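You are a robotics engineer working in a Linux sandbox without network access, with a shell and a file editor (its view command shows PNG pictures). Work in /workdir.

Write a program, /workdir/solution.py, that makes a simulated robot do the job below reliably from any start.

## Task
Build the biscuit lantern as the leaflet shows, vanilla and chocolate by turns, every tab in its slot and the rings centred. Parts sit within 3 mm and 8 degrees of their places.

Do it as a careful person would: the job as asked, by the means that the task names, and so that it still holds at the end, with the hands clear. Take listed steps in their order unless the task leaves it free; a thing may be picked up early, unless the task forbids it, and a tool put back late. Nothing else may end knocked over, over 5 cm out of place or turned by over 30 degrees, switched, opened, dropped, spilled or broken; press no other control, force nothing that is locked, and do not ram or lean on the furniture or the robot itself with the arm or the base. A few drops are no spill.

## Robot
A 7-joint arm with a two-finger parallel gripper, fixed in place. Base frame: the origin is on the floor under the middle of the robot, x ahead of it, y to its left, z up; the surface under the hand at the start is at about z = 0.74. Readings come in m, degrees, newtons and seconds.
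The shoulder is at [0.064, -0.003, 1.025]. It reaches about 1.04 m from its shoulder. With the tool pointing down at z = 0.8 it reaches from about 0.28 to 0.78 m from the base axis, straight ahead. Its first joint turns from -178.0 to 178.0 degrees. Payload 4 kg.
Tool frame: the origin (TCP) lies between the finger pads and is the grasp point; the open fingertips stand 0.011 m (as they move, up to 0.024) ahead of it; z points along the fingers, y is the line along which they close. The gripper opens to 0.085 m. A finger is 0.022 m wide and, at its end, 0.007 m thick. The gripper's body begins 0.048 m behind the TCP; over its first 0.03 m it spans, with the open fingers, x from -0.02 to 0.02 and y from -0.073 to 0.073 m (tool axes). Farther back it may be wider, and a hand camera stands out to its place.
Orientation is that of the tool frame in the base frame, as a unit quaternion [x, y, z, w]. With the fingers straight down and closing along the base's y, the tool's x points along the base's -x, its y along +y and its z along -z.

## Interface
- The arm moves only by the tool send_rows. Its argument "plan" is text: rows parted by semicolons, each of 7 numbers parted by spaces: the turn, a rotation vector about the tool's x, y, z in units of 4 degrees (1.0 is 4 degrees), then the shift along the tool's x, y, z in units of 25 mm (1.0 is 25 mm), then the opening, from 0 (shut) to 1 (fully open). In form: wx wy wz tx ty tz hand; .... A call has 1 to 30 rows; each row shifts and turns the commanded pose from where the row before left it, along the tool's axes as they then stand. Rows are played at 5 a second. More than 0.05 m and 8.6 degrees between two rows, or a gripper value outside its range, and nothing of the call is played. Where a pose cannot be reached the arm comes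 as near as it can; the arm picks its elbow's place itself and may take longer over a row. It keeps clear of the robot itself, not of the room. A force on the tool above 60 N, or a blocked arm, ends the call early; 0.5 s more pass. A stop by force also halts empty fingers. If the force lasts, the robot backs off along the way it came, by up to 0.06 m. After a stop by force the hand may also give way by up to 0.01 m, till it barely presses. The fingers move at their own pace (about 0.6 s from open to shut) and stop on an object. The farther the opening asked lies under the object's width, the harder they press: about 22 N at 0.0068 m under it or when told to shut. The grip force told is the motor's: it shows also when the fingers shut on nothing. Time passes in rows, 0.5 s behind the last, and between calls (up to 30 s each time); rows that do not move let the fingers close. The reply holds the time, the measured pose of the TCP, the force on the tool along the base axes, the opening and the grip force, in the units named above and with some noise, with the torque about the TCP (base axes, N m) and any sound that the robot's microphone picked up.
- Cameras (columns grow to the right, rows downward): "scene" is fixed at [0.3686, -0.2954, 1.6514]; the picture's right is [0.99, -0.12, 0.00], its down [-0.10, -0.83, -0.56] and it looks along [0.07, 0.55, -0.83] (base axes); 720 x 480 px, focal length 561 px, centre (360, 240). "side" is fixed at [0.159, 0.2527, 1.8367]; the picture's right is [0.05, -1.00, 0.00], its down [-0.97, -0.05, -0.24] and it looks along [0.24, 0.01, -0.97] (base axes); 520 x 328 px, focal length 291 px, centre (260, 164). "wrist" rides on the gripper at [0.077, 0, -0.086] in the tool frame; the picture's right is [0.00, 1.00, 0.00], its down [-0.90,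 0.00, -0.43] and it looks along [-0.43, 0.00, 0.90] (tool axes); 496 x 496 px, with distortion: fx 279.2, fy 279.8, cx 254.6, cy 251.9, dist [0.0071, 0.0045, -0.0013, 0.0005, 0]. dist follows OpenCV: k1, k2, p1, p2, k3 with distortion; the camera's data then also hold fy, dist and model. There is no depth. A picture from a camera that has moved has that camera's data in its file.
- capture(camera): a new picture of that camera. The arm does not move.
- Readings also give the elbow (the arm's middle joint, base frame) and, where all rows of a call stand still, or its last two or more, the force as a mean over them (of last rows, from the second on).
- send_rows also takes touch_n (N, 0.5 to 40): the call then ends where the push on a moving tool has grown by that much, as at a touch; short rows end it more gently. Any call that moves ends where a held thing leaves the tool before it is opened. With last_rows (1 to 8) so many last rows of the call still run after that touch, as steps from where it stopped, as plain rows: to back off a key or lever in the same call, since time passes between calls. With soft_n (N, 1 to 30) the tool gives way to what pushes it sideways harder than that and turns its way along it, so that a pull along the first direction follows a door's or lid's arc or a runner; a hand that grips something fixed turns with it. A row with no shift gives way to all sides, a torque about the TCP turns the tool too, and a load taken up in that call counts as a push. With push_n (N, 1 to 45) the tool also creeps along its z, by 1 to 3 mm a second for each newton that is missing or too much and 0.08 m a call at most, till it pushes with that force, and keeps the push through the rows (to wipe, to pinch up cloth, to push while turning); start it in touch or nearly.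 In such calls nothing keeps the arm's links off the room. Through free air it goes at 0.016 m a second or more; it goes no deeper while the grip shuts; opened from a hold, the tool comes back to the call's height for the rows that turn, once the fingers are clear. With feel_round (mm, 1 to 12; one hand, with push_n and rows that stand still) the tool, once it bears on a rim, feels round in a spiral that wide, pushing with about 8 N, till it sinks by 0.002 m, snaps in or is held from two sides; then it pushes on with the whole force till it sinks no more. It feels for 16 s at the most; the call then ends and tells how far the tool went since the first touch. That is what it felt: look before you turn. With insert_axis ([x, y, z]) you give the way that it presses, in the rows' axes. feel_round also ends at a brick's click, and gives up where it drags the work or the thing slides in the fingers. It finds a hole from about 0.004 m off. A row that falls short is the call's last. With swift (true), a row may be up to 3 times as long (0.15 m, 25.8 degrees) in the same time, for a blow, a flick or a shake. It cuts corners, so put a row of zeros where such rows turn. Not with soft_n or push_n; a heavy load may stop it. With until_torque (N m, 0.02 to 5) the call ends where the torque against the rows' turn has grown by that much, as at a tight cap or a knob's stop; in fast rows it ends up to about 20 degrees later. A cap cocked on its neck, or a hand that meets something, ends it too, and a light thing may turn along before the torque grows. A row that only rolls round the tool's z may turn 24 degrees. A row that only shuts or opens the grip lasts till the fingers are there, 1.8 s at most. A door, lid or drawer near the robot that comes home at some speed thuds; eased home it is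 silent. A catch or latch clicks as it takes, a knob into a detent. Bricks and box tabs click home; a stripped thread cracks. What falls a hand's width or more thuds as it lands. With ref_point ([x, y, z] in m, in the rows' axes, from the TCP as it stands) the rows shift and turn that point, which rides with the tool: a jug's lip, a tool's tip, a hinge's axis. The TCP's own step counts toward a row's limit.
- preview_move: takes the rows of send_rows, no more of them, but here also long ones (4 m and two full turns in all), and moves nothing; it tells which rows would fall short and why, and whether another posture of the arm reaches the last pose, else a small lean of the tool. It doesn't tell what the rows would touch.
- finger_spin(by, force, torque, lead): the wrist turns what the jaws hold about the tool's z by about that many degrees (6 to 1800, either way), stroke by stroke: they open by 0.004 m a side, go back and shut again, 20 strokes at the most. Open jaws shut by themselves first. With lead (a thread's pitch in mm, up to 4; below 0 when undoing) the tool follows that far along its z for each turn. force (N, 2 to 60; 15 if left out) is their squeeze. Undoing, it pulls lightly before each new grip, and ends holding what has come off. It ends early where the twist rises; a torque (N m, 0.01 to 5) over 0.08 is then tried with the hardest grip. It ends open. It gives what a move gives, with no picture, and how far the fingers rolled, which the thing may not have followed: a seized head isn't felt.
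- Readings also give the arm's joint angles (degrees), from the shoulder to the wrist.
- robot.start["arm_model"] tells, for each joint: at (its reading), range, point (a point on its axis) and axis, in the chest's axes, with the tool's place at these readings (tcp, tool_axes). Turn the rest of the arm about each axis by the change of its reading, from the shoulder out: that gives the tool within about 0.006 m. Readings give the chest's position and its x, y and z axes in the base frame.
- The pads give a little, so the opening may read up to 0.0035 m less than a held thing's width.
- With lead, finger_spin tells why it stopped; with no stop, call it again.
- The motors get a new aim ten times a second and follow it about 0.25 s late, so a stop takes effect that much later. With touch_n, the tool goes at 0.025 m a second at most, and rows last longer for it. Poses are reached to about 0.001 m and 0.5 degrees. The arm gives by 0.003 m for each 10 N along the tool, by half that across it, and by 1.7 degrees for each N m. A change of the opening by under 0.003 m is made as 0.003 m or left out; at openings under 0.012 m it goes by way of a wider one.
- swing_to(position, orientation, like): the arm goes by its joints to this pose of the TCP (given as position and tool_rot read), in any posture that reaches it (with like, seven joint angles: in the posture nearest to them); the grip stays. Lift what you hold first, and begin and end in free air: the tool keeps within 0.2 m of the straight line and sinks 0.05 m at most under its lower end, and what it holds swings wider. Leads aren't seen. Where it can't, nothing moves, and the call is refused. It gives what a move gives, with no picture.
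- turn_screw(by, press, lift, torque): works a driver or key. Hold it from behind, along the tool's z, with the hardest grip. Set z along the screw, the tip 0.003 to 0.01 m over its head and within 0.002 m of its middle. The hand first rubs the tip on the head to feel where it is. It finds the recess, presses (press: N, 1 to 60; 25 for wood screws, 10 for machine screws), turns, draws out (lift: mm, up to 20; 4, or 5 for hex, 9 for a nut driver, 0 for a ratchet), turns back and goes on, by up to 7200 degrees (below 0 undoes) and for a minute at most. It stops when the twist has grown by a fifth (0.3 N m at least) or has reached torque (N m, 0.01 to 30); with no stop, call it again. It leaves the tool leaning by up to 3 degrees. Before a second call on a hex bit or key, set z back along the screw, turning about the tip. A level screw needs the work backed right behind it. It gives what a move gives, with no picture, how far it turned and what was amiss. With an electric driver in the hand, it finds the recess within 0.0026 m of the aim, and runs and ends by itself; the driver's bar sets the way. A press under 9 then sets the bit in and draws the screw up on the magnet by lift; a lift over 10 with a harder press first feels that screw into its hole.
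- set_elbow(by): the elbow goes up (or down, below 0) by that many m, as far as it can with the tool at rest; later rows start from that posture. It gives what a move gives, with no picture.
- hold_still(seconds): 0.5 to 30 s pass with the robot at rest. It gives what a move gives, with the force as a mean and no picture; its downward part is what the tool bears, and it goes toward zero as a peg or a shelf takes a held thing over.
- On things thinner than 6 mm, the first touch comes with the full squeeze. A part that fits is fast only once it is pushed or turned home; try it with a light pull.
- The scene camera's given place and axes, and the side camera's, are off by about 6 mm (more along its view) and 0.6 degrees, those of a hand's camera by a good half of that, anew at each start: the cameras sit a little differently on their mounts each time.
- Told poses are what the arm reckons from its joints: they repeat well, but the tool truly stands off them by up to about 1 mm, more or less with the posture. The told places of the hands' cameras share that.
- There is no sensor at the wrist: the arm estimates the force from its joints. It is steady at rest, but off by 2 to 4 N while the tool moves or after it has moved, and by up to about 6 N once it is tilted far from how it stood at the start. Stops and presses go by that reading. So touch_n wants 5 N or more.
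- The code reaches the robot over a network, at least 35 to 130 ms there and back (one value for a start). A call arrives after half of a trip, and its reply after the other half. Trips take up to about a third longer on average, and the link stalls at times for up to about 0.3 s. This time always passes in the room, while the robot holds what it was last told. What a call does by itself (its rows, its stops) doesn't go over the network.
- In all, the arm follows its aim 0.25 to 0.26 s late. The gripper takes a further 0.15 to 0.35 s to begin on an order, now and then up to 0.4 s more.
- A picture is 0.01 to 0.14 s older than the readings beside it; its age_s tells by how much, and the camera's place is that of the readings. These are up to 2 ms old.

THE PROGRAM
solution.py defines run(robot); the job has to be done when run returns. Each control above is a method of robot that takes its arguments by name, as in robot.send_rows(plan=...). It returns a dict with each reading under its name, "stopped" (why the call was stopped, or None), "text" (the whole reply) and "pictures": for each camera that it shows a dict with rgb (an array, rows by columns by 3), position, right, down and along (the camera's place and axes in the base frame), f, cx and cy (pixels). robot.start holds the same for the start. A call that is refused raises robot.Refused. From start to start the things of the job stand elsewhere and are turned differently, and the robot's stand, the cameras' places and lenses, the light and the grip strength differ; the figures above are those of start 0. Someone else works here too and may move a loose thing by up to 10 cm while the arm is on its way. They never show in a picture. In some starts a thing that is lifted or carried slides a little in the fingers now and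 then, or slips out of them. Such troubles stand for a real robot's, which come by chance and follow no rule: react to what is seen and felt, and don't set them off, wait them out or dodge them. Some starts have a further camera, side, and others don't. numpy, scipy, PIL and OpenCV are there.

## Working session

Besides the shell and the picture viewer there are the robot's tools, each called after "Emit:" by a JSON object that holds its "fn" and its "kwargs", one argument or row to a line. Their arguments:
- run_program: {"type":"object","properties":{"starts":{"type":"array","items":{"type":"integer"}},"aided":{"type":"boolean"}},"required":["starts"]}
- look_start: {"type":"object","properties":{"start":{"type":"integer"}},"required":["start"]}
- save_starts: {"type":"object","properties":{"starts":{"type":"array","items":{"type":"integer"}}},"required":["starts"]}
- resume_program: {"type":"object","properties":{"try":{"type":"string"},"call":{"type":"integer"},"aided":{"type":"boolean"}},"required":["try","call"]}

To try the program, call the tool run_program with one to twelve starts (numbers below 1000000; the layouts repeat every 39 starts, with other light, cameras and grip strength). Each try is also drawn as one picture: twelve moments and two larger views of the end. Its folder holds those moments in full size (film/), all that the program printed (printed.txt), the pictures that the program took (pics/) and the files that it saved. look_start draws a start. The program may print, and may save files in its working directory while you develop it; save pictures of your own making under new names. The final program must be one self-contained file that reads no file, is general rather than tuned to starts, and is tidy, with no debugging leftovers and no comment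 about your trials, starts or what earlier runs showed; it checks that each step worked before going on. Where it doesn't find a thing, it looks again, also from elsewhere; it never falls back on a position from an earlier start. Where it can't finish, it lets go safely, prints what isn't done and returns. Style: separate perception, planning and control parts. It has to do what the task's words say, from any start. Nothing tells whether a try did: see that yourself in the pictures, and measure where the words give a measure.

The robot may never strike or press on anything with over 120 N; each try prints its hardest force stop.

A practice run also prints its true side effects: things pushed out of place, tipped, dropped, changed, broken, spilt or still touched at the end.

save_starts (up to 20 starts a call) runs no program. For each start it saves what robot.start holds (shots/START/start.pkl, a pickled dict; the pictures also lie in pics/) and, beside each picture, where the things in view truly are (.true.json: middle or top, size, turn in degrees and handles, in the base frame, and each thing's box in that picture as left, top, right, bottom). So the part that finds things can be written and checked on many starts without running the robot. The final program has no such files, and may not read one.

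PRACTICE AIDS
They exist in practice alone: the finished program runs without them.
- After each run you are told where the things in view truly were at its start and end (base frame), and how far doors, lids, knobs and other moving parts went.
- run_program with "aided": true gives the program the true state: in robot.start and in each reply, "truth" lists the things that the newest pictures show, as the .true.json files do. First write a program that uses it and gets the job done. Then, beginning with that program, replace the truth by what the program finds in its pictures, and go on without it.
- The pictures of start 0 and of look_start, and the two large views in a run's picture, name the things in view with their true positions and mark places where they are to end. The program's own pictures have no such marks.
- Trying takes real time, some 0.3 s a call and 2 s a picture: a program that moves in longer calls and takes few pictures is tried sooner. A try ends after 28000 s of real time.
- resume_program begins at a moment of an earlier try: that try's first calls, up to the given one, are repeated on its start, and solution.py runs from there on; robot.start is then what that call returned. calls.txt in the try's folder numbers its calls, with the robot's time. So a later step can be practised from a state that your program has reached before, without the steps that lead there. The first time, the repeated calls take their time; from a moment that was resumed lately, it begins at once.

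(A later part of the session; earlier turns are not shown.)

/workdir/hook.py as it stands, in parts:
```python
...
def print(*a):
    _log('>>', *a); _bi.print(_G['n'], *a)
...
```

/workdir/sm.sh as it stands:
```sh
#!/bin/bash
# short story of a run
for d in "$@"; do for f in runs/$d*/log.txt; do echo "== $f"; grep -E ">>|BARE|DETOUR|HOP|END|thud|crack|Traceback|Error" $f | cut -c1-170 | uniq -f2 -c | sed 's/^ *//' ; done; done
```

Emit:
{"fn": "run_program", "kwargs": {
  "starts": [64,69,70,74,42,68,39,50],
  "aided": true
}}

```text
start 64: the program ran to its end; ended at 1504 s after 992 calls; force stops 0; side effects: none; picture: runs/026_start64/film.png
truly, at the start (base frame, m): vanilla window biscuit middle [0.556, -0.135, 0.799], turned -88.0 degrees; chocolate leaf biscuit middle [0.421, -0.14, 0.775], turned -88.0 degrees; chocolate window biscuit middle [0.491, -0.138, 0.799], turned -88.0 degrees; vanilla leaf biscuit middle [0.361, -0.143, 0.775], turned -88.0 degrees; vanilla window biscuit middle [0.56, -0.22, 0.799], turned -88.0 degrees; chocolate leaf biscuit middle [0.425, -0.225, 0.775], turned -88.0 degrees; chocolate window biscuit middle [0.495, -0.223, 0.799], turned -88.0 degrees; vanilla leaf biscuit middle [0.365, -0.228, 0.775], turned -88.0 degrees; vanilla window biscuit middle [0.563, -0.305, 0.799], turned -88.0 degrees; chocolate leaf biscuit middle [0.428, -0.31, 0.775], turned -88.0 degrees; chocolate window biscuit middle [0.498, -0.308, 0.799], turned -88.0 degrees; vanilla leaf biscuit middle [0.368, -0.312, 0.775], turned -88.0 degrees; battery candle middle [0.286, -0.097, 0.774], turned 71.0 degrees; roof biscuit middle [0.368, 0.292, 0.757], turned -103.0 degrees; largest ring biscuit middle [0.571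, 0.316, 0.755], turned 83.0 degrees; large ring biscuit middle [0.589, 0.423, 0.755], turned 26.0 degrees
truly, at the end (base frame, m): vanilla window biscuit middle [0.422, 0.05, 0.801], turned -90.0 degrees; chocolate leaf biscuit middle [0.423, 0.05, 0.871], turned -90.0 degrees; chocolate window biscuit middle [0.445, 0.009, 0.801], turned 150.0 degrees; vanilla leaf biscuit middle [0.447, 0.091, 0.871], turned 30.0 degrees; vanilla window biscuit middle [0.493, 0.008, 0.801], turned -150.0 degrees; chocolate leaf biscuit middle [0.494, 0.009, 0.871], turned 30.0 degrees; chocolate window biscuit middle [0.519, 0.049, 0.801], turned 90.0 degrees; vanilla leaf biscuit middle [0.447, 0.009, 0.871], turned -30.0 degrees; vanilla window biscuit middle [0.494, 0.092, 0.801], turned 150.0 degrees; chocolate leaf biscuit middle [0.495, 0.092, 0.871], turned -30.0 degrees; chocolate window biscuit middle [0.446, 0.091, 0.801], turned 30.0 degrees; vanilla leaf biscuit middle [0.518, 0.05, 0.871], turned -90.0 degrees; battery candle middle [0.469, 0.05, 0.776], turned -14.0 degrees; roof biscuit middle [0.47, 0.05, 0.851], turned -90.0 degrees; largest ring biscuit middle [0.471, 0.05, 0.863], turned 22.0 degrees; large ring biscuit middle [0.471, 0.05, 0.874], turned 45.0 degrees
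937 Trying again: the finial lies otherwise than it seemed.
941 Trying again: the finial lies otherwise than it seemed.

start 69: the program ran to its end; ended at 1309 s after 873 calls; force stops 0; side effects: none; picture: runs/026_start69/film.png
truly, at the start (base frame, m): vanilla window biscuit middle [0.556, -0.098, 0.799], turned -88.0 degrees; chocolate leaf biscuit middle [0.422, -0.102, 0.775], turned -88.0 degrees; chocolate window biscuit middle [0.492, -0.1, 0.799], turned -88.0 degrees; vanilla leaf biscuit middle [0.362, -0.104, 0.775], turned -88.0 degrees; vanilla window biscuit middle [0.559, -0.183, 0.799], turned -88.0 degrees; chocolate leaf biscuit middle [0.424, -0.187, 0.775], turned -88.0 degrees; chocolate window biscuit middle [0.494, -0.185, 0.799], turned -88.0 degrees; vanilla leaf biscuit middle [0.364, -0.189, 0.775], turned -88.0 degrees; vanilla window biscuit middle [0.561, -0.268, 0.799], turned -88.0 degrees; chocolate leaf biscuit middle [0.426, -0.272, 0.775], turned -88.0 degrees; chocolate window biscuit middle [0.496, -0.27, 0.799], turned -88.0 degrees; vanilla leaf biscuit middle [0.366, -0.274, 0.775], turned -88.0 degrees; battery candle middle [0.336, -0.033, 0.769], turned 134.0 degrees; roof biscuit middle [0.329, 0.337, 0.757], turned -28.0 degrees; largest ring biscuit middle [0.56, 0.249, 0.755], turned 168.0 degrees; large ring biscuit middle [0.594, 0.428, 0.755], turned -117.0 degrees
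truly, at the end (base frame, m): vanilla window biscuit middle [0.422, 0.1, 0.801], turned -90.0 degrees; chocolate leaf biscuit middle [0.495, 0.142, 0.871], turned -30.0 degrees; chocolate window biscuit middle [0.446, 0.059, 0.801], turned 150.0 degrees; vanilla leaf biscuit middle [0.446, 0.143, 0.871], turned 30.0 degrees; vanilla window biscuit middle [0.494, 0.059, 0.801], turned -150.0 degrees; chocolate leaf biscuit middle [0.423, 0.101, 0.871], turned -90.0 degrees; chocolate window biscuit middle [0.519, 0.101, 0.801], turned 90.0 degrees; vanilla leaf biscuit middle [0.519, 0.099, 0.871], turned -90.0 degrees; vanilla window biscuit middle [0.494, 0.142, 0.801], turned 150.0 degrees; chocolate leaf biscuit middle [0.494, 0.059, 0.871], turned 30.0 degrees; chocolate window biscuit middle [0.446, 0.142, 0.801], turned -150.0 degrees; vanilla leaf biscuit middle [0.446, 0.059, 0.871], turned -31.0 degrees; battery candle middle [0.47, 0.101, 0.776], turned -108.0 degrees; roof biscuit middle [0.47, 0.101, 0.851], turned -30.0 degrees; largest ring biscuit middle [0.471, 0.1, 0.863], turned 180.0 degrees; large ring biscuit middle [0.47, 0.1, 0.874], turned -90.0 degrees

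start 70: the program ran to its end; ended at 1516 s after 1039 calls; force stops 0; side effects: none; picture: runs/026_start70/film.png
truly, at the start (base frame, m): vanilla window biscuit middle [0.607, 0.411, 0.799], turned -47.0 degrees; chocolate leaf biscuit middle [0.508, 0.319, 0.775], turned -47.0 degrees; chocolate window biscuit middle [0.559, 0.367, 0.799], turned -47.0 degrees; vanilla leaf biscuit middle [0.464, 0.279, 0.775], turned -47.0 degrees; vanilla window biscuit middle [0.665, 0.349, 0.799], turned -47.0 degrees; chocolate leaf biscuit middle [0.566, 0.257, 0.775], turned -47.0 degrees; chocolate window biscuit middle [0.617, 0.305, 0.799], turned -47.0 degrees; vanilla leaf biscuit middle [0.522, 0.216, 0.775], turned -47.0 degrees; vanilla window biscuit middle [0.722, 0.287, 0.799], turned -47.0 degrees; chocolate leaf biscuit middle [0.624, 0.195, 0.775], turned -47.0 degrees; chocolate window biscuit middle [0.675, 0.242, 0.799], turned -47.0 degrees; vanilla leaf biscuit middle [0.58, 0.154, 0.775], turned -47.0 degrees; battery candle middle [0.356, 0.237, 0.769], turned -56.0 degrees; roof biscuit middle [0.191, 0.517, 0.757], turned -150.0 degrees; largest ring biscuit middle [0.318, 0.668, 0.755], turned -46.0 degrees; large ring biscuit middle [0.214, 0.783, 0.755], turned -46.0 degrees
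truly, at the end (base frame, m): vanilla window biscuit middle [0.369, 0.44, 0.801], turned -45.0 degrees; chocolate leaf biscuit middle [0.369, 0.44, 0.871], turned -45.0 degrees; chocolate window biscuit middle [0.415, 0.427, 0.801], turned -165.0 degrees; vanilla leaf biscuit middle [0.415, 0.428, 0.871], turned -165.0 degrees; vanilla window biscuit middle [0.449, 0.462, 0.801], turned 75.0 degrees; chocolate leaf biscuit middle [0.448, 0.461, 0.871], turned -105.0 degrees; chocolate window biscuit middle [0.437, 0.508, 0.801], turned 135.0 degrees; vanilla leaf biscuit middle [0.357, 0.486, 0.871], turned -105.0 degrees; vanilla window biscuit middle [0.391, 0.521, 0.801], turned 15.0 degrees; chocolate leaf biscuit middle [0.39, 0.52, 0.871], turned 16.0 degrees; chocolate window biscuit middle [0.356, 0.486, 0.801], turned -105.0 degrees; vanilla leaf biscuit middle [0.436, 0.508, 0.871], turned -45.0 degrees; battery candle middle [0.403, 0.474, 0.776], turned -157.0 degrees; roof biscuit middle [0.403, 0.474, 0.851], turned -45.0 degrees; largest ring biscuit middle [0.403, 0.474, 0.863], turned -45.0 degrees; large ring biscuit middle [0.403, 0.474, 0.874], turned -45.0 degrees
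584 Trying again: the small ring slipped out of the fingers.

start 74: the program ran to its end; ended at 1359 s after 962 calls; force stops 0; side effects: none; picture: runs/026_start74/film.png
truly, at the start (base frame, m): vanilla window biscuit middle [0.52, 0.351, 0.799], turned -40.0 degrees; chocolate leaf biscuit middle [0.432, 0.248, 0.775], turned -40.0 degrees; chocolate window biscuit middle [0.478, 0.301, 0.799], turned -40.0 degrees; vanilla leaf biscuit middle [0.393, 0.202, 0.775], turned -40.0 degrees; vanilla window biscuit middle [0.585, 0.296, 0.799], turned -40.0 degrees; chocolate leaf biscuit middle [0.497, 0.193, 0.775], turned -40.0 degrees; chocolate window biscuit middle [0.542, 0.246, 0.799], turned -40.0 degrees; vanilla leaf biscuit middle [0.458, 0.147, 0.775], turned -40.0 degrees; vanilla window biscuit middle [0.649, 0.24, 0.799], turned -40.0 degrees; chocolate leaf biscuit middle [0.562, 0.138, 0.775], turned -40.0 degrees; chocolate window biscuit middle [0.607, 0.191, 0.799], turned -40.0 degrees; vanilla leaf biscuit middle [0.523, 0.092, 0.775], turned -40.0 degrees; battery candle middle [0.386, 0.132, 0.774], turned 140.0 degrees; roof biscuit middle [0.063, 0.474, 0.757], turned 148.0 degrees; largest ring biscuit middle [0.272, 0.601, 0.755], turned -27.0 degrees; large ring biscuit middle [0.188, 0.738, 0.755], turned -45.0 degrees
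truly, at the end (base frame, m): vanilla window biscuit middle [0.298, 0.369, 0.801], turned -45.0 degrees; chocolate leaf biscuit middle [0.297, 0.368, 0.871], turned -45.0 degrees; chocolate window biscuit middle [0.345, 0.357, 0.801], turned -165.0 degrees; vanilla leaf biscuit middle [0.366, 0.437, 0.871], turned -45.0 degrees; vanilla window biscuit middle [0.378, 0.39, 0.801], turned -105.0 degrees; chocolate leaf biscuit middle [0.378, 0.391, 0.871], turned -105.0 degrees; chocolate window biscuit middle [0.367, 0.436, 0.801], turned 135.0 degrees; vanilla leaf biscuit middle [0.286, 0.416, 0.871], turned 75.0 degrees; vanilla window biscuit middle [0.319, 0.45, 0.801], turned -165.0 degrees; chocolate leaf biscuit middle [0.32, 0.45, 0.871], turned 15.0 degrees; chocolate window biscuit middle [0.286, 0.415, 0.801], turned -105.0 degrees; vanilla leaf biscuit middle [0.345, 0.357, 0.871], turned 15.0 degrees; battery candle middle [0.332, 0.403, 0.776], turned 113.0 degrees; roof biscuit middle [0.332, 0.403, 0.851], turned 135.0 degrees; largest ring biscuit middle [0.331, 0.403, 0.863], turned 23.0 degrees; large ring biscuit middle [0.331, 0.403, 0.874], turned 68.0 degrees

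start 42: the program ran to its end; ended at 1399 s after 934 calls; force stops 0; side effects: none; picture: runs/026_start42/film.png
truly, at the start (base frame, m): vanilla window biscuit middle [0.555, 0.336, 0.799], turned -45.0 degrees; chocolate leaf biscuit middle [0.46, 0.24, 0.775], turned -45.0 degrees; chocolate window biscuit middle [0.509, 0.29, 0.799], turned -45.0 degrees; vanilla leaf biscuit middle [0.417, 0.198, 0.775], turned -45.0 degrees; vanilla window biscuit middle [0.615, 0.276, 0.799], turned -45.0 degrees; chocolate leaf biscuit middle [0.52, 0.18, 0.775], turned -45.0 degrees; chocolate window biscuit middle [0.569, 0.23, 0.799], turned -45.0 degrees; vanilla leaf biscuit middle [0.477, 0.138, 0.775], turned -45.0 degrees; vanilla window biscuit middle [0.675, 0.216, 0.799], turned -45.0 degrees; chocolate leaf biscuit middle [0.58, 0.12, 0.775], turned -45.0 degrees; chocolate window biscuit middle [0.629, 0.17, 0.799], turned -45.0 degrees; vanilla leaf biscuit middle [0.537, 0.078, 0.775], turned -45.0 degrees; battery candle middle [0.518, 0.025, 0.774], turned -86.0 degrees; roof biscuit middle [0.064, 0.502, 0.757], turned 30.0 degrees; largest ring biscuit middle [0.294, 0.6, 0.755], turned -102.0 degrees; large ring biscuit middle [0.186, 0.772, 0.753], turned -71.0 degrees
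truly, at the end (base frame, m): vanilla window biscuit middle [0.299, 0.369, 0.801], turned -45.0 degrees; chocolate leaf biscuit middle [0.299, 0.368, 0.871], turned -45.0 degrees; chocolate window biscuit middle [0.345, 0.356, 0.801], turned -165.0 degrees; vanilla leaf biscuit middle [0.345, 0.357, 0.871], turned 15.0 degrees; vanilla window biscuit middle [0.378, 0.39, 0.801], turned -105.0 degrees; chocolate leaf biscuit middle [0.379, 0.391, 0.871], turned -106.0 degrees; chocolate window biscuit middle [0.366, 0.437, 0.801], turned -45.0 degrees; vanilla leaf biscuit middle [0.366, 0.437, 0.871], turned -45.0 degrees; vanilla window biscuit middle [0.32, 0.449, 0.801], turned -165.0 degrees; chocolate leaf biscuit middle [0.32, 0.449, 0.871], turned 15.0 degrees; chocolate window biscuit middle [0.286, 0.416, 0.801], turned -105.0 degrees; vanilla leaf biscuit middle [0.287, 0.415, 0.871], turned 75.0 degrees; battery candle middle [0.332, 0.402, 0.776], turned -74.0 degrees; roof biscuit middle [0.333, 0.402, 0.851], turned -165.0 degrees; largest ring biscuit middle [0.332, 0.403, 0.863], turned -22.0 degrees; large ring biscuit middle [0.332, 0.402, 0.874], turned -135.0 degrees
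518 Trying again: the small ring was not where it was seen.
528 Trying again: the small ring lies otherwise than it seemed.

start 68: the program ran to its end; ended at 1475 s after 972 calls; force stops 0; side effects: none; picture: runs/026_start68/film.png
truly, at the start (base frame, m): vanilla window biscuit middle [0.697, 0.265, 0.799], turned -45.0 degrees; chocolate leaf biscuit middle [0.601, 0.17, 0.775], turned -45.0 degrees; chocolate window biscuit middle [0.651, 0.219, 0.799], turned -45.0 degrees; vanilla leaf biscuit middle [0.559, 0.127, 0.775], turned -45.0 degrees; vanilla window biscuit middle [0.757, 0.205, 0.799], turned -45.0 degrees; chocolate leaf biscuit middle [0.661, 0.11, 0.775], turned -45.0 degrees; chocolate window biscuit middle [0.711, 0.159, 0.799], turned -45.0 degrees; vanilla leaf biscuit middle [0.619, 0.067, 0.775], turned -45.0 degrees; vanilla window biscuit middle [0.817, 0.145, 0.799], turned -45.0 degrees; chocolate leaf biscuit middle [0.721, 0.049, 0.775], turned -45.0 degrees; chocolate window biscuit middle [0.771, 0.099, 0.799], turned -45.0 degrees; vanilla leaf biscuit middle [0.679, 0.007, 0.775], turned -45.0 degrees; battery candle middle [0.621, -0.061, 0.774], turned 84.0 degrees; roof biscuit middle [0.247, 0.384, 0.757], turned -7.0 degrees; largest ring biscuit middle [0.411, 0.561, 0.755], turned 22.0 degrees; large ring biscuit middle [0.308, 0.634, 0.755], turned -96.0 degrees
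truly, at the end (base frame, m): vanilla window biscuit middle [0.44, 0.298, 0.801], turned -45.0 degrees; chocolate leaf biscuit middle [0.441, 0.299, 0.871], turned -45.0 degrees; chocolate window biscuit middle [0.486, 0.286, 0.801], turned -165.0 degrees; vanilla leaf biscuit middle [0.509, 0.368, 0.871], turned -45.0 degrees; vanilla window biscuit middle [0.521, 0.32, 0.801], turned -105.0 degrees; chocolate leaf biscuit middle [0.52, 0.321, 0.871], turned -105.0 degrees; chocolate window biscuit middle [0.508, 0.366, 0.801], turned 135.0 degrees; vanilla leaf biscuit middle [0.428, 0.345, 0.871], turned 75.0 degrees; vanilla window biscuit middle [0.461, 0.379, 0.801], turned 15.0 degrees; chocolate leaf biscuit middle [0.462, 0.379, 0.871], turned -164.0 degrees; chocolate window biscuit middle [0.427, 0.344, 0.801], turned 75.0 degrees; vanilla leaf biscuit middle [0.487, 0.287, 0.871], turned -165.0 degrees; battery candle middle [0.473, 0.332, 0.776], turned -23.0 degrees; roof biscuit middle [0.474, 0.333, 0.851], turned -105.0 degrees; largest ring biscuit middle [0.475, 0.334, 0.863], turned -22.0 degrees; large ring biscuit middle [0.475, 0.333, 0.874], turned -44.0 degrees
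482 Trying again: the middle ring was not where it was seen.

start 39: the program ran to its end; ended at 1563 s after 999 calls; force stops 0; side effects: none; picture: runs/026_start39/film.png
truly, at the start (base frame, m): vanilla window biscuit middle [0.626, 0.265, 0.799], turned -45.0 degrees; chocolate leaf biscuit middle [0.53, 0.17, 0.775], turned -45.0 degrees; chocolate window biscuit middle [0.58, 0.219, 0.799], turned -45.0 degrees; vanilla leaf biscuit middle [0.488, 0.127, 0.775], turned -45.0 degrees; vanilla window biscuit middle [0.686, 0.205, 0.799], turned -45.0 degrees; chocolate leaf biscuit middle [0.59, 0.11, 0.775], turned -45.0 degrees; chocolate window biscuit middle [0.64, 0.159, 0.799], turned -45.0 degrees; vanilla leaf biscuit middle [0.548, 0.067, 0.775], turned -45.0 degrees; vanilla window biscuit middle [0.746, 0.145, 0.799], turned -45.0 degrees; chocolate leaf biscuit middle [0.651, 0.049, 0.775], turned -45.0 degrees; chocolate window biscuit middle [0.7, 0.099, 0.799], turned -45.0 degrees; vanilla leaf biscuit middle [0.608, 0.007, 0.775], turned -45.0 degrees; battery candle middle [0.345, 0.131, 0.758], turned 56.0 degrees; roof biscuit middle [0.114, 0.375, 0.757], turned -54.0 degrees; largest ring biscuit middle [0.343, 0.518, 0.755], turned -74.0 degrees; large ring biscuit middle [0.263, 0.631, 0.755], turned -133.0 degrees
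truly, at the end (base frame, m): vanilla window biscuit middle [0.369, 0.298, 0.801], turned -45.0 degrees; chocolate leaf biscuit middle [0.369, 0.298, 0.871], turned -45.0 degrees; chocolate window biscuit middle [0.415, 0.285, 0.801], turned -165.0 degrees; vanilla leaf biscuit middle [0.437, 0.366, 0.871], turned -46.0 degrees; vanilla window biscuit middle [0.449, 0.32, 0.801], turned -105.0 degrees; chocolate leaf biscuit middle [0.39, 0.378, 0.871], turned 15.0 degrees; chocolate window biscuit middle [0.437, 0.366, 0.801], turned 135.0 degrees; vanilla leaf biscuit middle [0.415, 0.286, 0.871], turned -165.0 degrees; vanilla window biscuit middle [0.391, 0.379, 0.801], turned 15.0 degrees; chocolate leaf biscuit middle [0.449, 0.32, 0.871], turned -106.0 degrees; chocolate window biscuit middle [0.356, 0.345, 0.801], turned 75.0 degrees; vanilla leaf biscuit middle [0.357, 0.344, 0.871], turned -105.0 degrees; battery candle middle [0.403, 0.332, 0.776], turned -79.0 degrees; roof biscuit middle [0.403, 0.332, 0.851], turned 135.0 degrees; largest ring biscuit middle [0.403, 0.332, 0.863], turned -113.0 degrees; large ring biscuit middle [0.403, 0.333, 0.874], turned -158.0 degrees
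53 Trying again: the candle was not where it was seen.
66 Trying again: the candle was not where it was seen.
79 Trying again: the candle was not where it was seen.

start 50: the program ran to its end; ended at 1331 s after 926 calls; force stops 0; side effects: none; picture: runs/026_start50/film.png
truly, at the start (base frame, m): vanilla window biscuit middle [0.496, 0.364, 0.799], turned -43.0 degrees; chocolate leaf biscuit middle [0.405, 0.265, 0.775], turned -43.0 degrees; chocolate window biscuit middle [0.452, 0.316, 0.799], turned -43.0 degrees; vanilla leaf biscuit middle [0.364, 0.221, 0.775], turned -43.0 degrees; vanilla window biscuit middle [0.559, 0.307, 0.799], turned -43.0 degrees; chocolate leaf biscuit middle [0.468, 0.207, 0.775], turned -43.0 degrees; chocolate window biscuit middle [0.515, 0.259, 0.799], turned -43.0 degrees; vanilla leaf biscuit middle [0.427, 0.163, 0.775], turned -43.0 degrees; vanilla window biscuit middle [0.621, 0.249, 0.799], turned -43.0 degrees; chocolate leaf biscuit middle [0.53, 0.15, 0.775], turned -43.0 degrees; chocolate window biscuit middle [0.577, 0.201, 0.799], turned -43.0 degrees; vanilla leaf biscuit middle [0.49, 0.106, 0.775], turned -43.0 degrees; battery candle middle [0.273, 0.226, 0.769], turned 121.0 degrees; roof biscuit middle [0.067, 0.52, 0.757], turned -43.0 degrees; largest ring biscuit middle [0.207, 0.617, 0.755], turned 92.0 degrees; large ring biscuit middle [0.134, 0.797, 0.755], turned 50.0 degrees
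truly, at the end (base frame, m): vanilla window biscuit middle [0.263, 0.404, 0.801], turned -45.0 degrees; chocolate leaf biscuit middle [0.263, 0.405, 0.871], turned -46.0 degrees; chocolate window biscuit middle [0.309, 0.392, 0.801], turned -166.0 degrees; vanilla leaf biscuit middle [0.33, 0.472, 0.871], turned -45.0 degrees; vanilla window biscuit middle [0.344, 0.426, 0.801], turned -105.0 degrees; chocolate leaf biscuit middle [0.343, 0.426, 0.871], turned -105.0 degrees; chocolate window biscuit middle [0.331, 0.472, 0.801], turned 135.0 degrees; vanilla leaf biscuit middle [0.309, 0.392, 0.871], turned 15.0 degrees; vanilla window biscuit middle [0.284, 0.485, 0.801], turned -165.0 degrees; chocolate leaf biscuit middle [0.285, 0.485, 0.871], turned 15.0 degrees; chocolate window biscuit middle [0.25, 0.451, 0.801], turned -105.0 degrees; vanilla leaf biscuit middle [0.251, 0.451, 0.871], turned 75.0 degrees; battery candle middle [0.297, 0.438, 0.776], turned 70.0 degrees; roof biscuit middle [0.297, 0.439, 0.851], turned -105.0 degrees; largest ring biscuit middle [0.297, 0.439, 0.863], turned 67.0 degrees; large ring biscuit middle [0.297, 0.438, 0.874], turned 92.0 degrees
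```

```bash
cd /workdir && ./sm.sh 026 && ls runs/026_start64/film && python3 -c "
import cv2
print(cv2.imread('runs/026_start64/film.png').shape)"
```

```text
== runs/026_start39/log.txt
3  53  153 >> Trying again: the candle was not where it was seen.
1 998 1563 END real 1890 cpu 128 rss 407
== runs/026_start42/log.txt
1 518  807 >> Trying again: the small ring was not where it was seen.
1 528  841 >> Trying again: the small ring lies otherwise than it seemed.
1 934 1399 END real 1690 cpu 109 rss 404
== runs/026_start50/log.txt
1 926 1331 END real 1624 cpu 100 rss 407
== runs/026_start64/log.txt
1 932 1396 CHOOSE finial [ 330.  -408.3  751. ] y-48.1 t101.5 w32 cost 9.1 lean 61/40 [ 62 -43  91 147] [121 -54  52 -56] DETOUR 1.0s
1 937 1407 >> Trying again: the finial lies otherwise than it seemed.
1 937 1407 CHOOSE finial [ 331.4 -407.9  747.9] y-47.8 t97.3 w32 cost 10.2 lean 57/40 [ 69 -43  84 151] [113 -47  60 -53] DETOUR 0.9s
1 941 1412 >> Trying again: the finial lies otherwise than it seemed.
1 941 1412 CHOOSE finial [ 330.4 -408.   751.2] y-49.4 t101.5 w32 cost 9.1 lean 61/40 [ 64 -44  90 147] [121 -54  52 -56] DETOUR 0.8s
1 992 1504 END real 1842 cpu 112 rss 406
== runs/026_start68/log.txt
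1 482  760 >> Trying again: the middle ring was not where it was seen.
1 924 1381 CHOOSE finial [449.   68.3 749.2] y-51.1 t81.5 w32 cost 9.5 lean 42/40 [66 12 89 12] [  77   38   77 -120] DETOUR 1.3s
1 972 1475 END real 1720 cpu 114 rss 408
== runs/026_start69/log.txt
1 873 1309 END real 1550 cpu 103 rss 403
== runs/026_start70/log.txt
1 584  878 >> Trying again: the small ring slipped out of the fingers.
1 986 1423 CHOOSE finial [678.6 144.1 749.1] y40.1 t76.7 w32 cost 7.6 lean 47/30 [  78   59   57 -128] [ 94  35  43 104] DETOUR 2.0s
1 1038 1516 END real 1750 cpu 107 rss 408
== runs/026_start74/log.txt
1 962 1359 END real 1596 cpu 98 rss 407
00_0s.png
01_40s.png
02_122s.png
03_194s.png
04_268s.png
05_368s.png
06_512s.png
07_706s.png
08_966s.png
09_1134s.png
10_1326s.png
11_1504s.png
(1000, 1280, 3)
```

View /workdir/runs/026_start68/film.png

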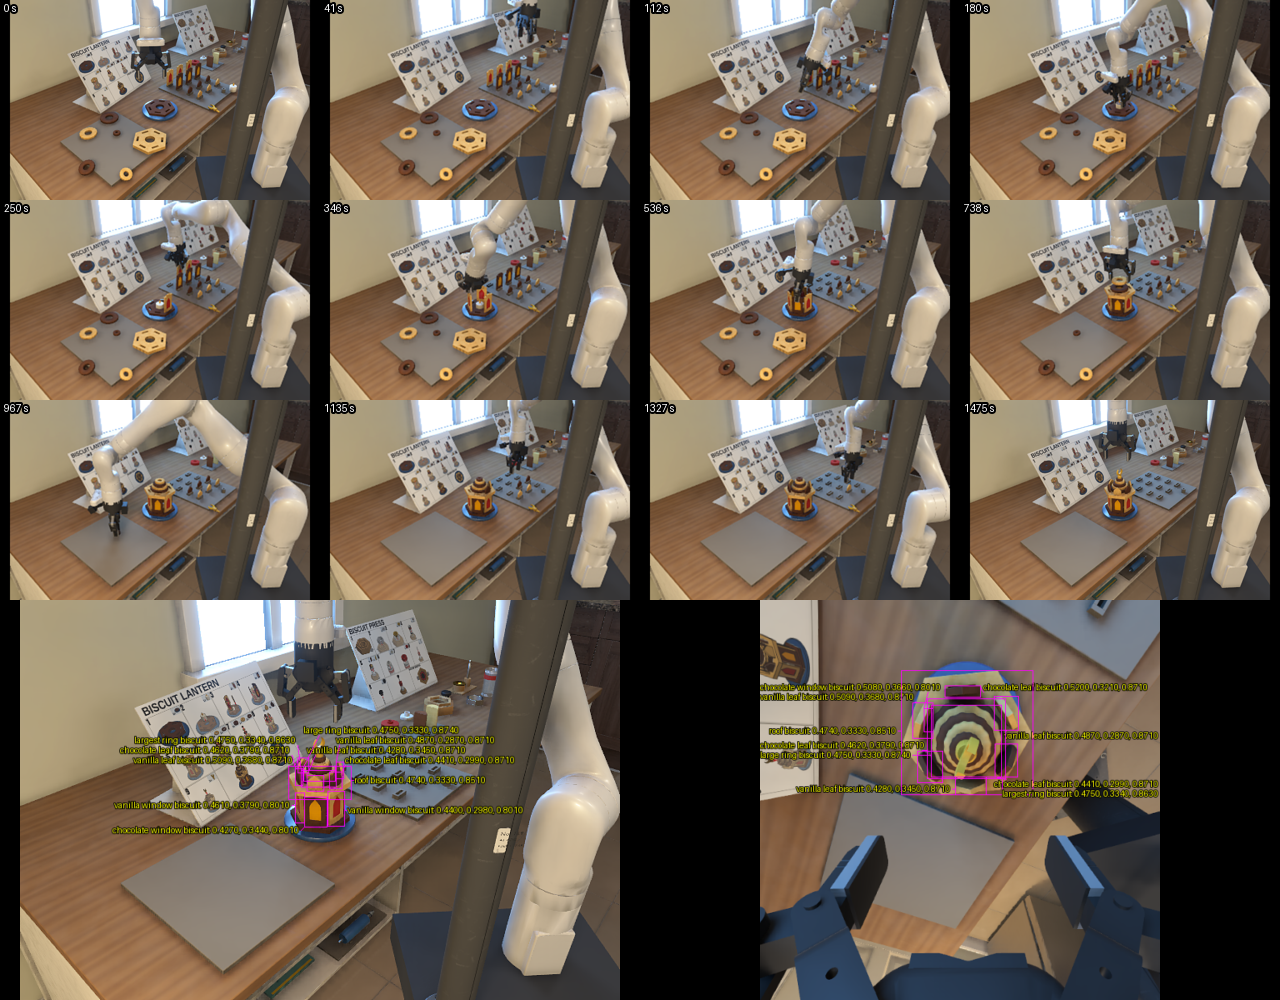

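```bash
cd /workdir && sed -n 1,50p runs/026_start39/log.txt | cut -c1-220; echo; grep -n -B6 -A14 "not where it was seen" runs/026_start42/log.txt | cut -c1-200
```

```text
  2    0  base [(0.84, '[414.2 331.3 753.2] y105.2 t0.0'), (0.31, '[676.5 143.4 764.9] y-161.7 t0.0')] 
  2    0  base [(0.31, '[364.9 513.5 763.3] y46.6 t0.0'), (0.29, '[401.7 343.3 763.1] y-16.4 t0.0')] 
 25   46  base [(0.6, '[403.8 331.2 762.8] y-134.7 t0.0'), (0.35, '[ 375.5 -567.4  763.3] y-179.7 t0.0')] 
 25   46  calib True [0.9 2.4 2.4 0.1 0.1 0.1] [403.1 332.2 764. ] y-134.9 t0.0
 25   46  rack True [616.4 135.5 739.7] y-45.0 t0.0
 25   46  route [(0.963), (0.876)] 0.1s
 30   63  route [(0.849), (0.906), (0.876)] 0.0s
 36   82  route [(0.908), (0.878)] 0.0s
 39   86  calib True [1.3 3.0 2.1 0.2 0.1 0.1] [403.3 331.9 763.3] y-134.9 t0.0
 39   86  rack True [616.5 135.4 739.6] y-45.0 t0.0
 39   86  find roof 10 [(0.77, '[114.1 374.3 763.7] y-144.2 t0.0'), (0.24, '[266.6 594.2 763.3] y-168.1 t0.0')]  T[ 0.1 -0.7 -0.3] y30 t0 2.3s
 39   86  find finial 10 [(0.74, '[554.6 -66.4 766. ] y-39.5 t0.0')]  T? 3.3s
 39   86  find candle 10 [(0.66, '[366.6 116.6 758.1] y-123.0 t90.0'), (0.49, '[383.6 641.3 757.6] y126.8 t90.0')]  T[ 1.8 -1.6  0.1] y1 t90 8.0s
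 39   86  find largest ring 10 [(0.81, '[343.  517.4 760.1] y-28.6 t0.0'), (0.35, '[ 97.6 621.4 758.5] y-146.7 t28.1')]  T[-0.  -0.6 -0.4] y0 t0 3.0s
 39   86  find large ring 10 [(0.71, '[262.7 630.3 759.9] y159.3 t0.0'), (0.37, '[-15.2 491.5 752. ] y51.9 t14.8')]  T[-0.3 -0.7 -0.6] y-0 t0 2.8s
 39   86  find middle ring 10 [(0.73, '[ 93.2 610.2 758.1] y-107.3 t20.6'), (0.38, '[207.2 499.7 762.3] y-175.0 t77.9')]  T[-168.5  -22.2   -2. ] y3 t0 2.6s
 39   86  find small ring 10 [(0.72, '[-18.2 508.3 759.5] y-153.2 t32.3')]  T[-279.  -124.6   -0.1] y2 t0 2.1s
 39   86  find smallest ring 10 [(0.77, '[222.5 493.6 760.4] y133.8 t0.0'), (0.27, '[634.3 157.7 760.4] y-30.3 t0.0')]  T[-120.5  -24.4   -0.1] y5 t0 3.6s
 39   86 ==== STEP 0 candle
 45  132  swing True [ 13.1   5.4   6.4 127.4 -21.4  44.7 -91.8] [  7.53   5.68  -0.   127.04 -20.6   44.56 -93.12]
 46  132  find candle 3 [(0.78, '[366.7 116.6 757.6] y-123.5 t90.0'), (0.23, '[222.5  81.6 757.5] y156.3 t90.0')]  T[ 2.1 -1.4 -0.4] y1 t90 7.8s
 46  132  recall 0.76 [366.7 116.4 757.6] y-123.6 t90.0
 46  132 CHOOSE candle [366.7 116.6 757.6] y-123.5 t90.0 w36 cost 7.6 lean 50/40 [137  81  47 -14] [  92   42   61 -141]  1.2s
 47  143  route [(0.871), (0.875), (0.845)] 0.1s
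 51  151  track True 0.77/0.77 0.76/0.76 0.76/0.76 0.76/0.75 [(0.76, 0.79), (0.76, 0.79), (0.69, 0.76)] [0.4 -0.7 -3.0 1.3 0.7 -0.0] T[ 3.8 -4.3 -0.5] y2 t90
 53  153  track False 0.77/0.78 0.61/0.58 0.62/0.59 0.46/0.47 [(0.26, 0.46)] [0.0 0.0 0.0 0.0 0.0 0.0] T[ 3.8 -4.3 -0.5] y2 t90
 53  153 >> Trying again: the candle was not where it was seen.
 53  153 == again 0 candle
 54  155  route [(0.845), (0.929)] 0.0s
 60  182  swing True [ 29.    3.6  -9.7 129.4  20.6  40.7 106.3] [ 38.61   3.46   0.   129.58  19.79  40.73 107.03]
 61  182  find candle 3 [(0.76, '[366.6 116.4 757.5] y-123.6 t90.0'), (0.37, '[183.  221.  753.2] y51.8 t18.8')]  T[ 2.  -1.5 -0.5] y0 t90 5.9s
 61  182  recall 0.76 [366.6 116.5 757.5] y-123.5 t90.0
 61  182 CHOOSE candle [366.6 116.4 757.5] y-123.6 t90.0 w36 cost 7.6 lean 50/40 [137  81  47 -14] [  92   42   61 -141]  7.4s
 64  195  track True 0.79/0.78 0.76/0.78 0.76/0.77 0.76/0.77 [(0.76, 0.76), (0.76, 0.76), (0.68, 0.76)] [0.3 0.6 -3.4 -1.5 0.9 -0.0] T[ 4.  -4.6 -0.4] y2 t90
 66  197  track False 0.77/0.79 0.63/0.60 0.63/0.59 0.46/0.45 [(0.25, 0.46)] [0.0 0.0 0.0 0.0 0.0 0.0] T[ 4.  -4.6 -0.4] y2 t90
 66  197 >> Trying again: the candle was not where it was seen.
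 66  197 == again 0 candle
 67  199  route [(0.845), (0.929)] 0.0s
 73  226  swing True [ 34.4   3.5  -4.  129.5  20.2  40.7 106.7] [ 38.53   3.45  -0.   129.59  19.78  40.71 107.12]
 74  226  find candle 3 [(0.75, '[366.7 116.3 757.5] y56.3 t90.0'), (0.75, '[366.7 116.3 757.5] y-33.4 t90.0')]  T[ 2.1 -1.7 -0.5] y0 t90 6.1s
 74  226  recall 0.75 [366.7 116.3 757.5] y-123.6 t90.0
 74  226 CHOOSE candle [366.7 116.3 757.5] y56.3 t90.0 w36 cost 7.5 lean 50/40 [136  81  47 -14] [  92   42   61 -141]  7.5s
 77  240  track True 0.79/0.80 0.77/0.77 0.76/0.76 0.76/0.76 [(0.75, 0.75), (0.75, 0.75), (0.71, 0.76)] [-0.4 -0.8 -2.8 1.2 -0.7 -0.0] T[ 3.6 -4.5 -0.4] y2 t90
 79  242  track False 0.75/0.77 0.63/0.59 0.64/0.60 0.48/0.46 [(0.26, 0.48)] [0.0 0.0 0.0 0.0 0.0 0.0] T[ 3.6 -4.5 -0.4] y2 t90
 79  242 >> Trying again: the candle was not where it was seen.
 79  242 == again 0 candle
 80  243  route [(0.845), (0.929)] 0.0s
 86  270  swing True [ 31.4   3.6  -6.9 129.4  20.1  40.6 106.8] [ 38.61   3.43   0.   129.62  19.79  40.72 107.03]
 87  270  find candle 3 [(0.74, '[366.7 116.4 757.6] y-123.5 t90.0'), (0.38, '[191.7 215.2 761.6] y53.5 t16.8')]  T[ 2.  -1.6 -0.4] y0 t90 6.9s
 87  270  recall 0.74 [366.6 116.4 757.6] y56.4 t90.0

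234-513  797  follow True 0.92/0.93 [-0.2 0.0 -0.1 -0.0 -0.0 0.0] T[-0.4 -0.8 -0.7] y-30 t0
235-513  797  seated middle ring True 0.96/0.97 0.97/0.97 [0.3 0.3 0.0 0.0 0.0 0.0] T[ 0.6 -0.3 10.8] y0 t0
236-513  797 ==== STEP 11 small ring
237-513  797 CHOOSE small ring [-44.5 581.2 760. ] y117.3 t0.0 w43 cost 1.7 lean 0/0 [ 73  28  56 -46] [ 89   0  59 -10]  2.9s
238-516  805  track True 0.77/0.81 0.76/0.75 0.76/0.75 0.76/0.77 [(0.75, 0.76)] [0.0 -0.7 -0.2 0.0 0.0 -0.3] T[-375.9  178.5 -108.7] y4 t0
239-518  807  track False 0.52/0.47 0.52/0.47 0.52/0.47 0.25/0.25 [(0.16, 0.25)] [0.0 0.0 0.0 0.0 0.0 0.0] T[-375.9  178.5 -108.7] y4 t0
240:518  807 >> Trying again: the small ring was not where it was seen.
241-518  807 == again 11 small ring
242-525  827  find small ring 3 [(0.67, '[ 21.8 538.8 760.1] y142.9 t16.1')]  T[-311.6  135.2 -108.2] y7 t0 1.0s
243-525  827 CHOOSE small ring [ 21.8 538.8 760.1] y142.9 t16.1 w43 cost 1.7 lean 16/0 [ 77 -16  58 -44] [ 89   0  59 -10]  2.7s
244-528  841  track True 0.15/0.15 0.81/0.83 0.74/0.70 0.74/0.75 [(0.74, 0.74)] [1.0 0.4 -0.6 -14.1 7.6 -4.0] T[-311.4  136.  -108.8] y4 t0
245-528  841 >> Trying again: the small ring lies otherwise than it seemed.
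246-528  841 == again 11 small ring
247-528  841 CHOOSE small ring [ 20.6 539.  759.7] y139.8 t0.0 w43 cost 1.5 lean 0/0 [ 85  14  46 -55] [ 89   0  59 -10]  3.1s
248-531  847  track True 0.71/0.77 0.70/0.68 0.70/0.68 0.70/0.72 [(0.72, 0.7)] [0.1 0.5 0.1 0.0 0.0 -0.0] T[-311.8  135.7 -108.7] y4 t0
249-533  849  track True 0.73/0.79 0.72/0.73 0.72/0.73 0.82/0.83 [(0.8, 0.82)] [-0.4 -0.1 0.2 0.0 -0.0 0.3] T[-311.5  135.6 -108.5] y5 t0
250-534  850  settle [-0.2 -0.3 0.0 -0.2 0.2 0.0]
251-535  853  feel True [0.2 -0.1 0.4 -0.0 -0.3 -0.0]
252-561  882  pinch 11 43.4>43.5/1.4/m1.4 43.2>43.5/0.8 43.0>43.5/0.8 42.8>43.2/2.7/m2.7
253-562  884  route [(0.97), (0.94)] 0.2s
254-565  889  held 0.78/0.79 [-2.1 0.5 3.9 -0.2 -2.9 -0.0] dent -0.0 0.4s T[-0.7 -2.2 42.5] y0 t0
```

```bash
cd /workdir && grep -n -B4 -A5 "not where it was seen" runs/026_start68/log.txt | cut -c1-200; echo; grep -n -B10 -A24 "slipped" runs/026_start70/log.txt | cut -c1-200; echo;  grep -n -A50 "STEP 19" runs/026_start64/log.txt | cut -c1-200
```

```text
218-476  748 CHOOSE middle ring [125.7 606.7 759.6] y23.0 t18.6 w56 cost 1.3 lean 19/0 [45 24 81 35] [80  0 61  6]  2.5s
219-477  752  route [(0.891), (0.855)] 0.1s
220-480  758  track True 0.89/0.90 0.89/0.89 [(0.76, 0.89)] [0.2 0.3 -0.1 1.4 1.9 -0.2] T[-348.2  271.9 -108.8] y-1 t0
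221-482  760  track False 0.48/0.41 0.13/0.14 [(0.0, 0.13)] [0.0 0.0 0.0 0.0 0.0 0.0] T[-348.2  271.9 -108.8] y-1 t0
222:482  760 >> Trying again: the middle ring was not where it was seen.
223-482  760 == again 10 middle ring
224-489  785  find middle ring 3 [(0.71, '[140.6 704.3 751.8] y-33.1 t0.0')]  T[-334.4  370.3 -116.7] y-11 t0 1.6s
225-489  785 CHOOSE middle ring [140.6 704.3 751.8] y-33.1 t0.0 w56 cost 1.5 lean 0/0 [30  0 76 -4] [80  0 61  6]  2.5s
226-492  797  track True 0.88/0.87 0.89/0.89 0.89/0.89 0.89/0.89 [(0.72, 0.89)] [0.1 -0.4 -0.0 0.0 -0.0 -0.2] T[-334.5  370.  -116.7] y11 t0
227-494  798  track True 0.82/0.82 0.82/0.82 0.82/0.82 0.77/0.79 [(0.65, 0.77)] [0.1 0.1 -0.0 0.0 0.0 0.1] T[-334.4  370.  -116.7] y-11 t0

244-546  828 CHOOSE small ring [-14.2 641.5 761.1] y170.0 t0.0 w43 cost 1.6 lean 0/0 [56 24 64 37] [66  0 70 -8]  2.8s
245-547  832  route [(0.909), (0.865)] 0.1s
246-550  837  track True 0.80/0.84 0.61/0.62 0.61/0.62 0.80/0.81 [(0.81, 0.8)] [0.5 0.4 -1.6 -2.5 6.7 -1.1] T[-417.   167.4 -109. ] y11 t0
247-552  839  track True 0.73/0.80 0.65/0.70 0.62/0.67 0.71/0.73 [(0.72, 0.71)] [0.3 -0.7 1.4 -1.2 0.1 0.5] T[-417.3  168.2 -107.5] y-11 t0
248-553  840  settle [-0.4 0.1 -0.2 0.0 0.0 0.1]
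249-554  843  feel True [0.1 0.1 -0.0 -0.0 -0.1 0.0]
250-578  870  pinch 10 44.9>45.4/0.4 43.4>43.9/1.2/m1.3 43.2>43.6/0.9 43.0>43.6/1.9/m1.9
251-579  872    load 42.8/0.0
252-582  876    steady 0.03 43.0>42.8
253-583  876  held 0.31/0.33 [-0.1 -0.2 0.3 0.0 -0.1 0.0] dent 0.5 0.3s T[-417.1  168.   -66.2] y-11 t0
254:584  878 >> Trying again: the small ring slipped out of the fingers.
255-584  878 == look over
256-585  879  route [(0.907), (0.984)] 0.1s
257-590  893  follow True 0.93/0.93 [-0.6 0.2 0.4 0.0 -0.0 -0.1] T[-0.5 -0.1  0.3] y-30 t0
258-590  893  seated largest ring True 0.83/0.83 0.85/0.84 [-0.4 0.1 0.0 0.0 0.0 0.0] T[-0.2  0.1  0.8] y0 t0
259-590  893  seated large ring True 0.77/0.76 0.77/0.77 [-0.1 0.3 0.0 0.0 0.0 0.0] T[-0.2 -0.2  0.8] y0 t0
260-590  893  seated middle ring True 0.89/0.91 0.89/0.91 [-0.3 0.2 0.0 0.0 0.0 0.0] T[-0.1 -0.1 11.8] y0 t0
261-590  893 == again 11 small ring
262-597  910  find small ring 3 [(0.81, '[-19.7 643.4 756.7] y-43.3 t30.2')]  T[-420.   169.6 -111.1] y2 t0 1.0s
263-597  910  recall 0.75 [-18.9 643.3 756.5] y-42.3 t24.6
264-597  910 CHOOSE small ring [-19.7 643.4 756.7] y-43.3 t30.2 w43 cost 3.6 lean 2/32 [55 23 64 76] [100  42  31 -76]  1.9s
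265-600  918  track True 0.75/0.78 0.60/0.61 1.00/1.00 1.00/1.00 [(0.75, 0.76), (0.94, 1.0), (0.74, 0.75)] [0.8 1.1 0.0 -2.5 4.2 -0.3] T[-419.3  170.  -110.6] y3 t0
266-602  920  track True 0.99/0.99 0.99/0.99 [(0.94, 0.99)] [0.1 0.1 0.1 0.1 0.0 -0.0] T[-419.2  170.1 -110.4] y3 t0
267-603  921  settle [-0.2 -0.2 -0.1 0.1 -0.2 0.1]
268-604  924  feel True [-0.2 0.0 -0.1 -0.2 -0.2 -0.0]
269-642  967  pinch 17 42.4>42.5/0.6 42.2>42.8/1.8/m1.3 42.0>42.5/1.5/m1.4 41.8>42.5/0.9 41.6>42.5/3.0
270-643  969    load 42.5/3.4
271-643  969  route [(0.889), (0.974), (0.944)] 0.1s
272-647  979  held 0.84/0.83 [1.4 -0.1 -0.2 0.1 0.3 -0.1] dent 0.2 0.4s T[ 0.8 -0.2 48.2] y0 t0
273-647  979  follow True 0.95/0.96 [0.4 0.4 -0.6 0.0 0.0 0.0] T[-0.5 -0.7 -0.3] y-30 t0
274-649  983  feel True left 3.0
275-650  983  held 0.92/0.91 [1.5 0.0 -0.5 0.1 0.1 -0.0] dent 0.3 0.0s T[-0.4 -0.5 25.5] y-0 t0
276-650  983  follow True 0.95/0.96 [0.2 -0.5 0.3 0.0 0.0 0.0] T[-1.  -0.5 -0.1] y-30 t0
277-651  984  settle [-0.3 0.0 0.5 -0.1 0.2 -0.3]
278-652  985  feel True left -0.6

388:932 1396 ==== STEP 19 finial
389-932 1396 CHOOSE finial [ 330.  -408.3  751. ] y-48.1 t101.5 w32 cost 9.1 lean 61/40 [ 62 -43  91 147] [121 -54  52 -56] DETOUR 1.0s
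390-933 1398  route [(1.059), (0.943), (0.833)] 0.4s
391-937 1407  track True 0.76/0.79 0.65/0.66 0.64/0.65 0.77/0.79 [(0.48, 0.77)] [0.6 -3.3 -0.7 -4.1 -1.1 -8.7] T?
392-937 1407 >> Trying again: the finial lies otherwise than it seemed.
393-937 1407 == again 19 finial
394-937 1407 CHOOSE finial [ 331.4 -407.9  747.9] y-47.8 t97.3 w32 cost 10.2 lean 57/40 [ 69 -43  84 151] [113 -47  60 -53] DETOUR 0.9s
395-938 1409  route [(0.87), (0.84)] 0.0s
396-941 1412  track True 0.72/0.72 0.65/0.65 0.65/0.62 [(0.59, 0.65)] [-1.0 3.2 0.4 4.2 -0.2 9.0] T?
397-941 1412 >> Trying again: the finial lies otherwise than it seemed.
398-941 1412 == again 19 finial
399-941 1412 CHOOSE finial [ 330.4 -408.   751.2] y-49.4 t101.5 w32 cost 9.1 lean 61/40 [ 64 -44  90 147] [121 -54  52 -56] DETOUR 0.8s
400-944 1415  track True 0.71/0.70 0.61/0.62 0.61/0.62 0.70/0.72 [(0.64, 0.7)] [-0.5 -1.9 0.2 -4.8 0.3 -5.6] T?
401-946 1417  track True 0.70/0.70 0.60/0.59 0.70/0.71 [(0.57, 0.7)] [0.2 1.3 0.7 -1.0 0.3 -4.3] T?
402-948 1419  settle [0.1 0.5 0.3 -0.2 -0.2 -0.2]
403-949 1422  feel True [0.0 0.2 -0.2 -0.3 -0.1 0.1]
404-950 1424  shut 0.0>31.5/39.1
405-951 1426    load 31.5/38.7
406-951 1426  route [(0.929), (0.994)] 0.2s
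407-954 1438  held 0.66/0.63 [1.5 0.3 2.1 -0.3 0.4 -0.4] dent 1.0 0.6s T?
408-954 1438  follow True 0.61/0.57 [-0.2 0.2 -0.4 0.0 0.0 -0.1] T[-0.5  0.1 -0.6] y30 t0
409-956 1442  feel True left 18.7
410-957 1442  held 0.67/0.64 [-0.7 -0.1 0.9 0.1 -0.5 0.2] dent 0.8 0.7s T?
411-957 1442  follow True 0.59/0.52 [0.1 0.2 -0.2 0.0 -0.0 0.0] T[-0.3  0.3 -0.8] y-30 t0
412-958 1444  settle [-0.1 -0.2 -0.3 -0.1 -0.1 0.1]
413-959 1447  feel True left -0.2
414-960 1447  held 0.69/0.65 [-0.9 -0.6 1.1 0.6 -0.8 -0.3] dent 0.8 0.6s T?
415-962 1451 == again 19 finial
416-962 1451 CHOOSE finial [469.8  50.2 912.2] y-29.7 t0.7 w6 cost 0.0 lean 1/0 [101   0  58 -36] [100   0  59  83]  0.0s
417-963 1452  route [(1.074), (1.044)] 0.0s
418-966 1456  track True 0.71/0.75 0.70/0.70 0.70/0.70 0.70/0.74 [(0.65, 0.7)] [-0.9 -1.7 0.0 -0.3 0.7 -4.3] T?
419-968 1458  track True 0.72/0.74 0.71/0.71 0.70/0.70 0.72/0.72 [(0.61, 0.72)] [0.0 0.2 0.2 -0.0 0.0 -0.5] T?
420-969 1459  settle [-0.5 0.5 -0.3 0.0 0.1 -0.1]
421-970 1463  feel True [-0.0 -0.2 0.2 -0.0 -0.1 0.1]
422-971 1464  shut 0.0>6.0/38.1
423-974 1473  held 0.79/0.80 [0.1 -1.0 0.1 0.5 -0.0 -1.4] dent -0.2 0.6s T?
424-974 1473  follow True 0.80/0.81 [0.3 -0.7 0.7 0.0 0.0 0.0] T[-1.  -0.  -0.1] y-30 t0
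425-976 1477  feel True left 19.3
426-977 1477  held 0.80/0.81 [0.4 -1.0 -0.0 0.5 0.1 -1.4] dent -0.1 0.6s T?
427-977 1477  follow True 0.87/0.89 [-0.2 0.1 0.0 -0.0 0.0 0.0] T[-0.9  0.2 -0.1] y-30 t0
428-978 1479  settle [-0.3 0.3 0.6 0.1 0.2 0.2]
429-979 1482  feel True left -0.4
430-980 1482  held 0.85/0.85 [-0.2 -0.7 0.0 0.3 -0.3 -1.1] dent -0.2 0.6s T?
431-982 1485  feel True left -0.5
432-985 1488  follow True 0.89/0.90 [-0.1 -0.1 -0.2 -0.0 0.0 0.0] T[-1.   0.3 -0.3] y-30 t0
433-985 1488  seated finial True 0.81/0.79 0.82/0.80 [-0.8 -0.9 -0.0 0.0 0.0 -1.1] T?
434-985 1488 == look over
435-990 1501  follow True 0.72/0.76 [-0.3 0.3 0.2 0.0 -0.0 -0.1] T[-0.7  0.  -0.2] y30 t0
436-990 1501  seated largest ring None 0.54/0.55 0.55/0.52 [-0.7 0.1 0.0 0.0 0.0 0.0] T[-0.9 -0.1  0.3] y0 t0
437-991 1501  follow True 0.84/0.88 [-0.2 0.2 0.2 -0.0 -0.0 0.0] T[-0.4 -0.2 -0. ] y-30 t0
438-991 1501  seated largest ring True 0.60/0.62 0.62/0.66 [-0.8 0.3 0.0 0.0 0.0 0.0] T[-0.7 -0.5  0.5] y1 t0
```

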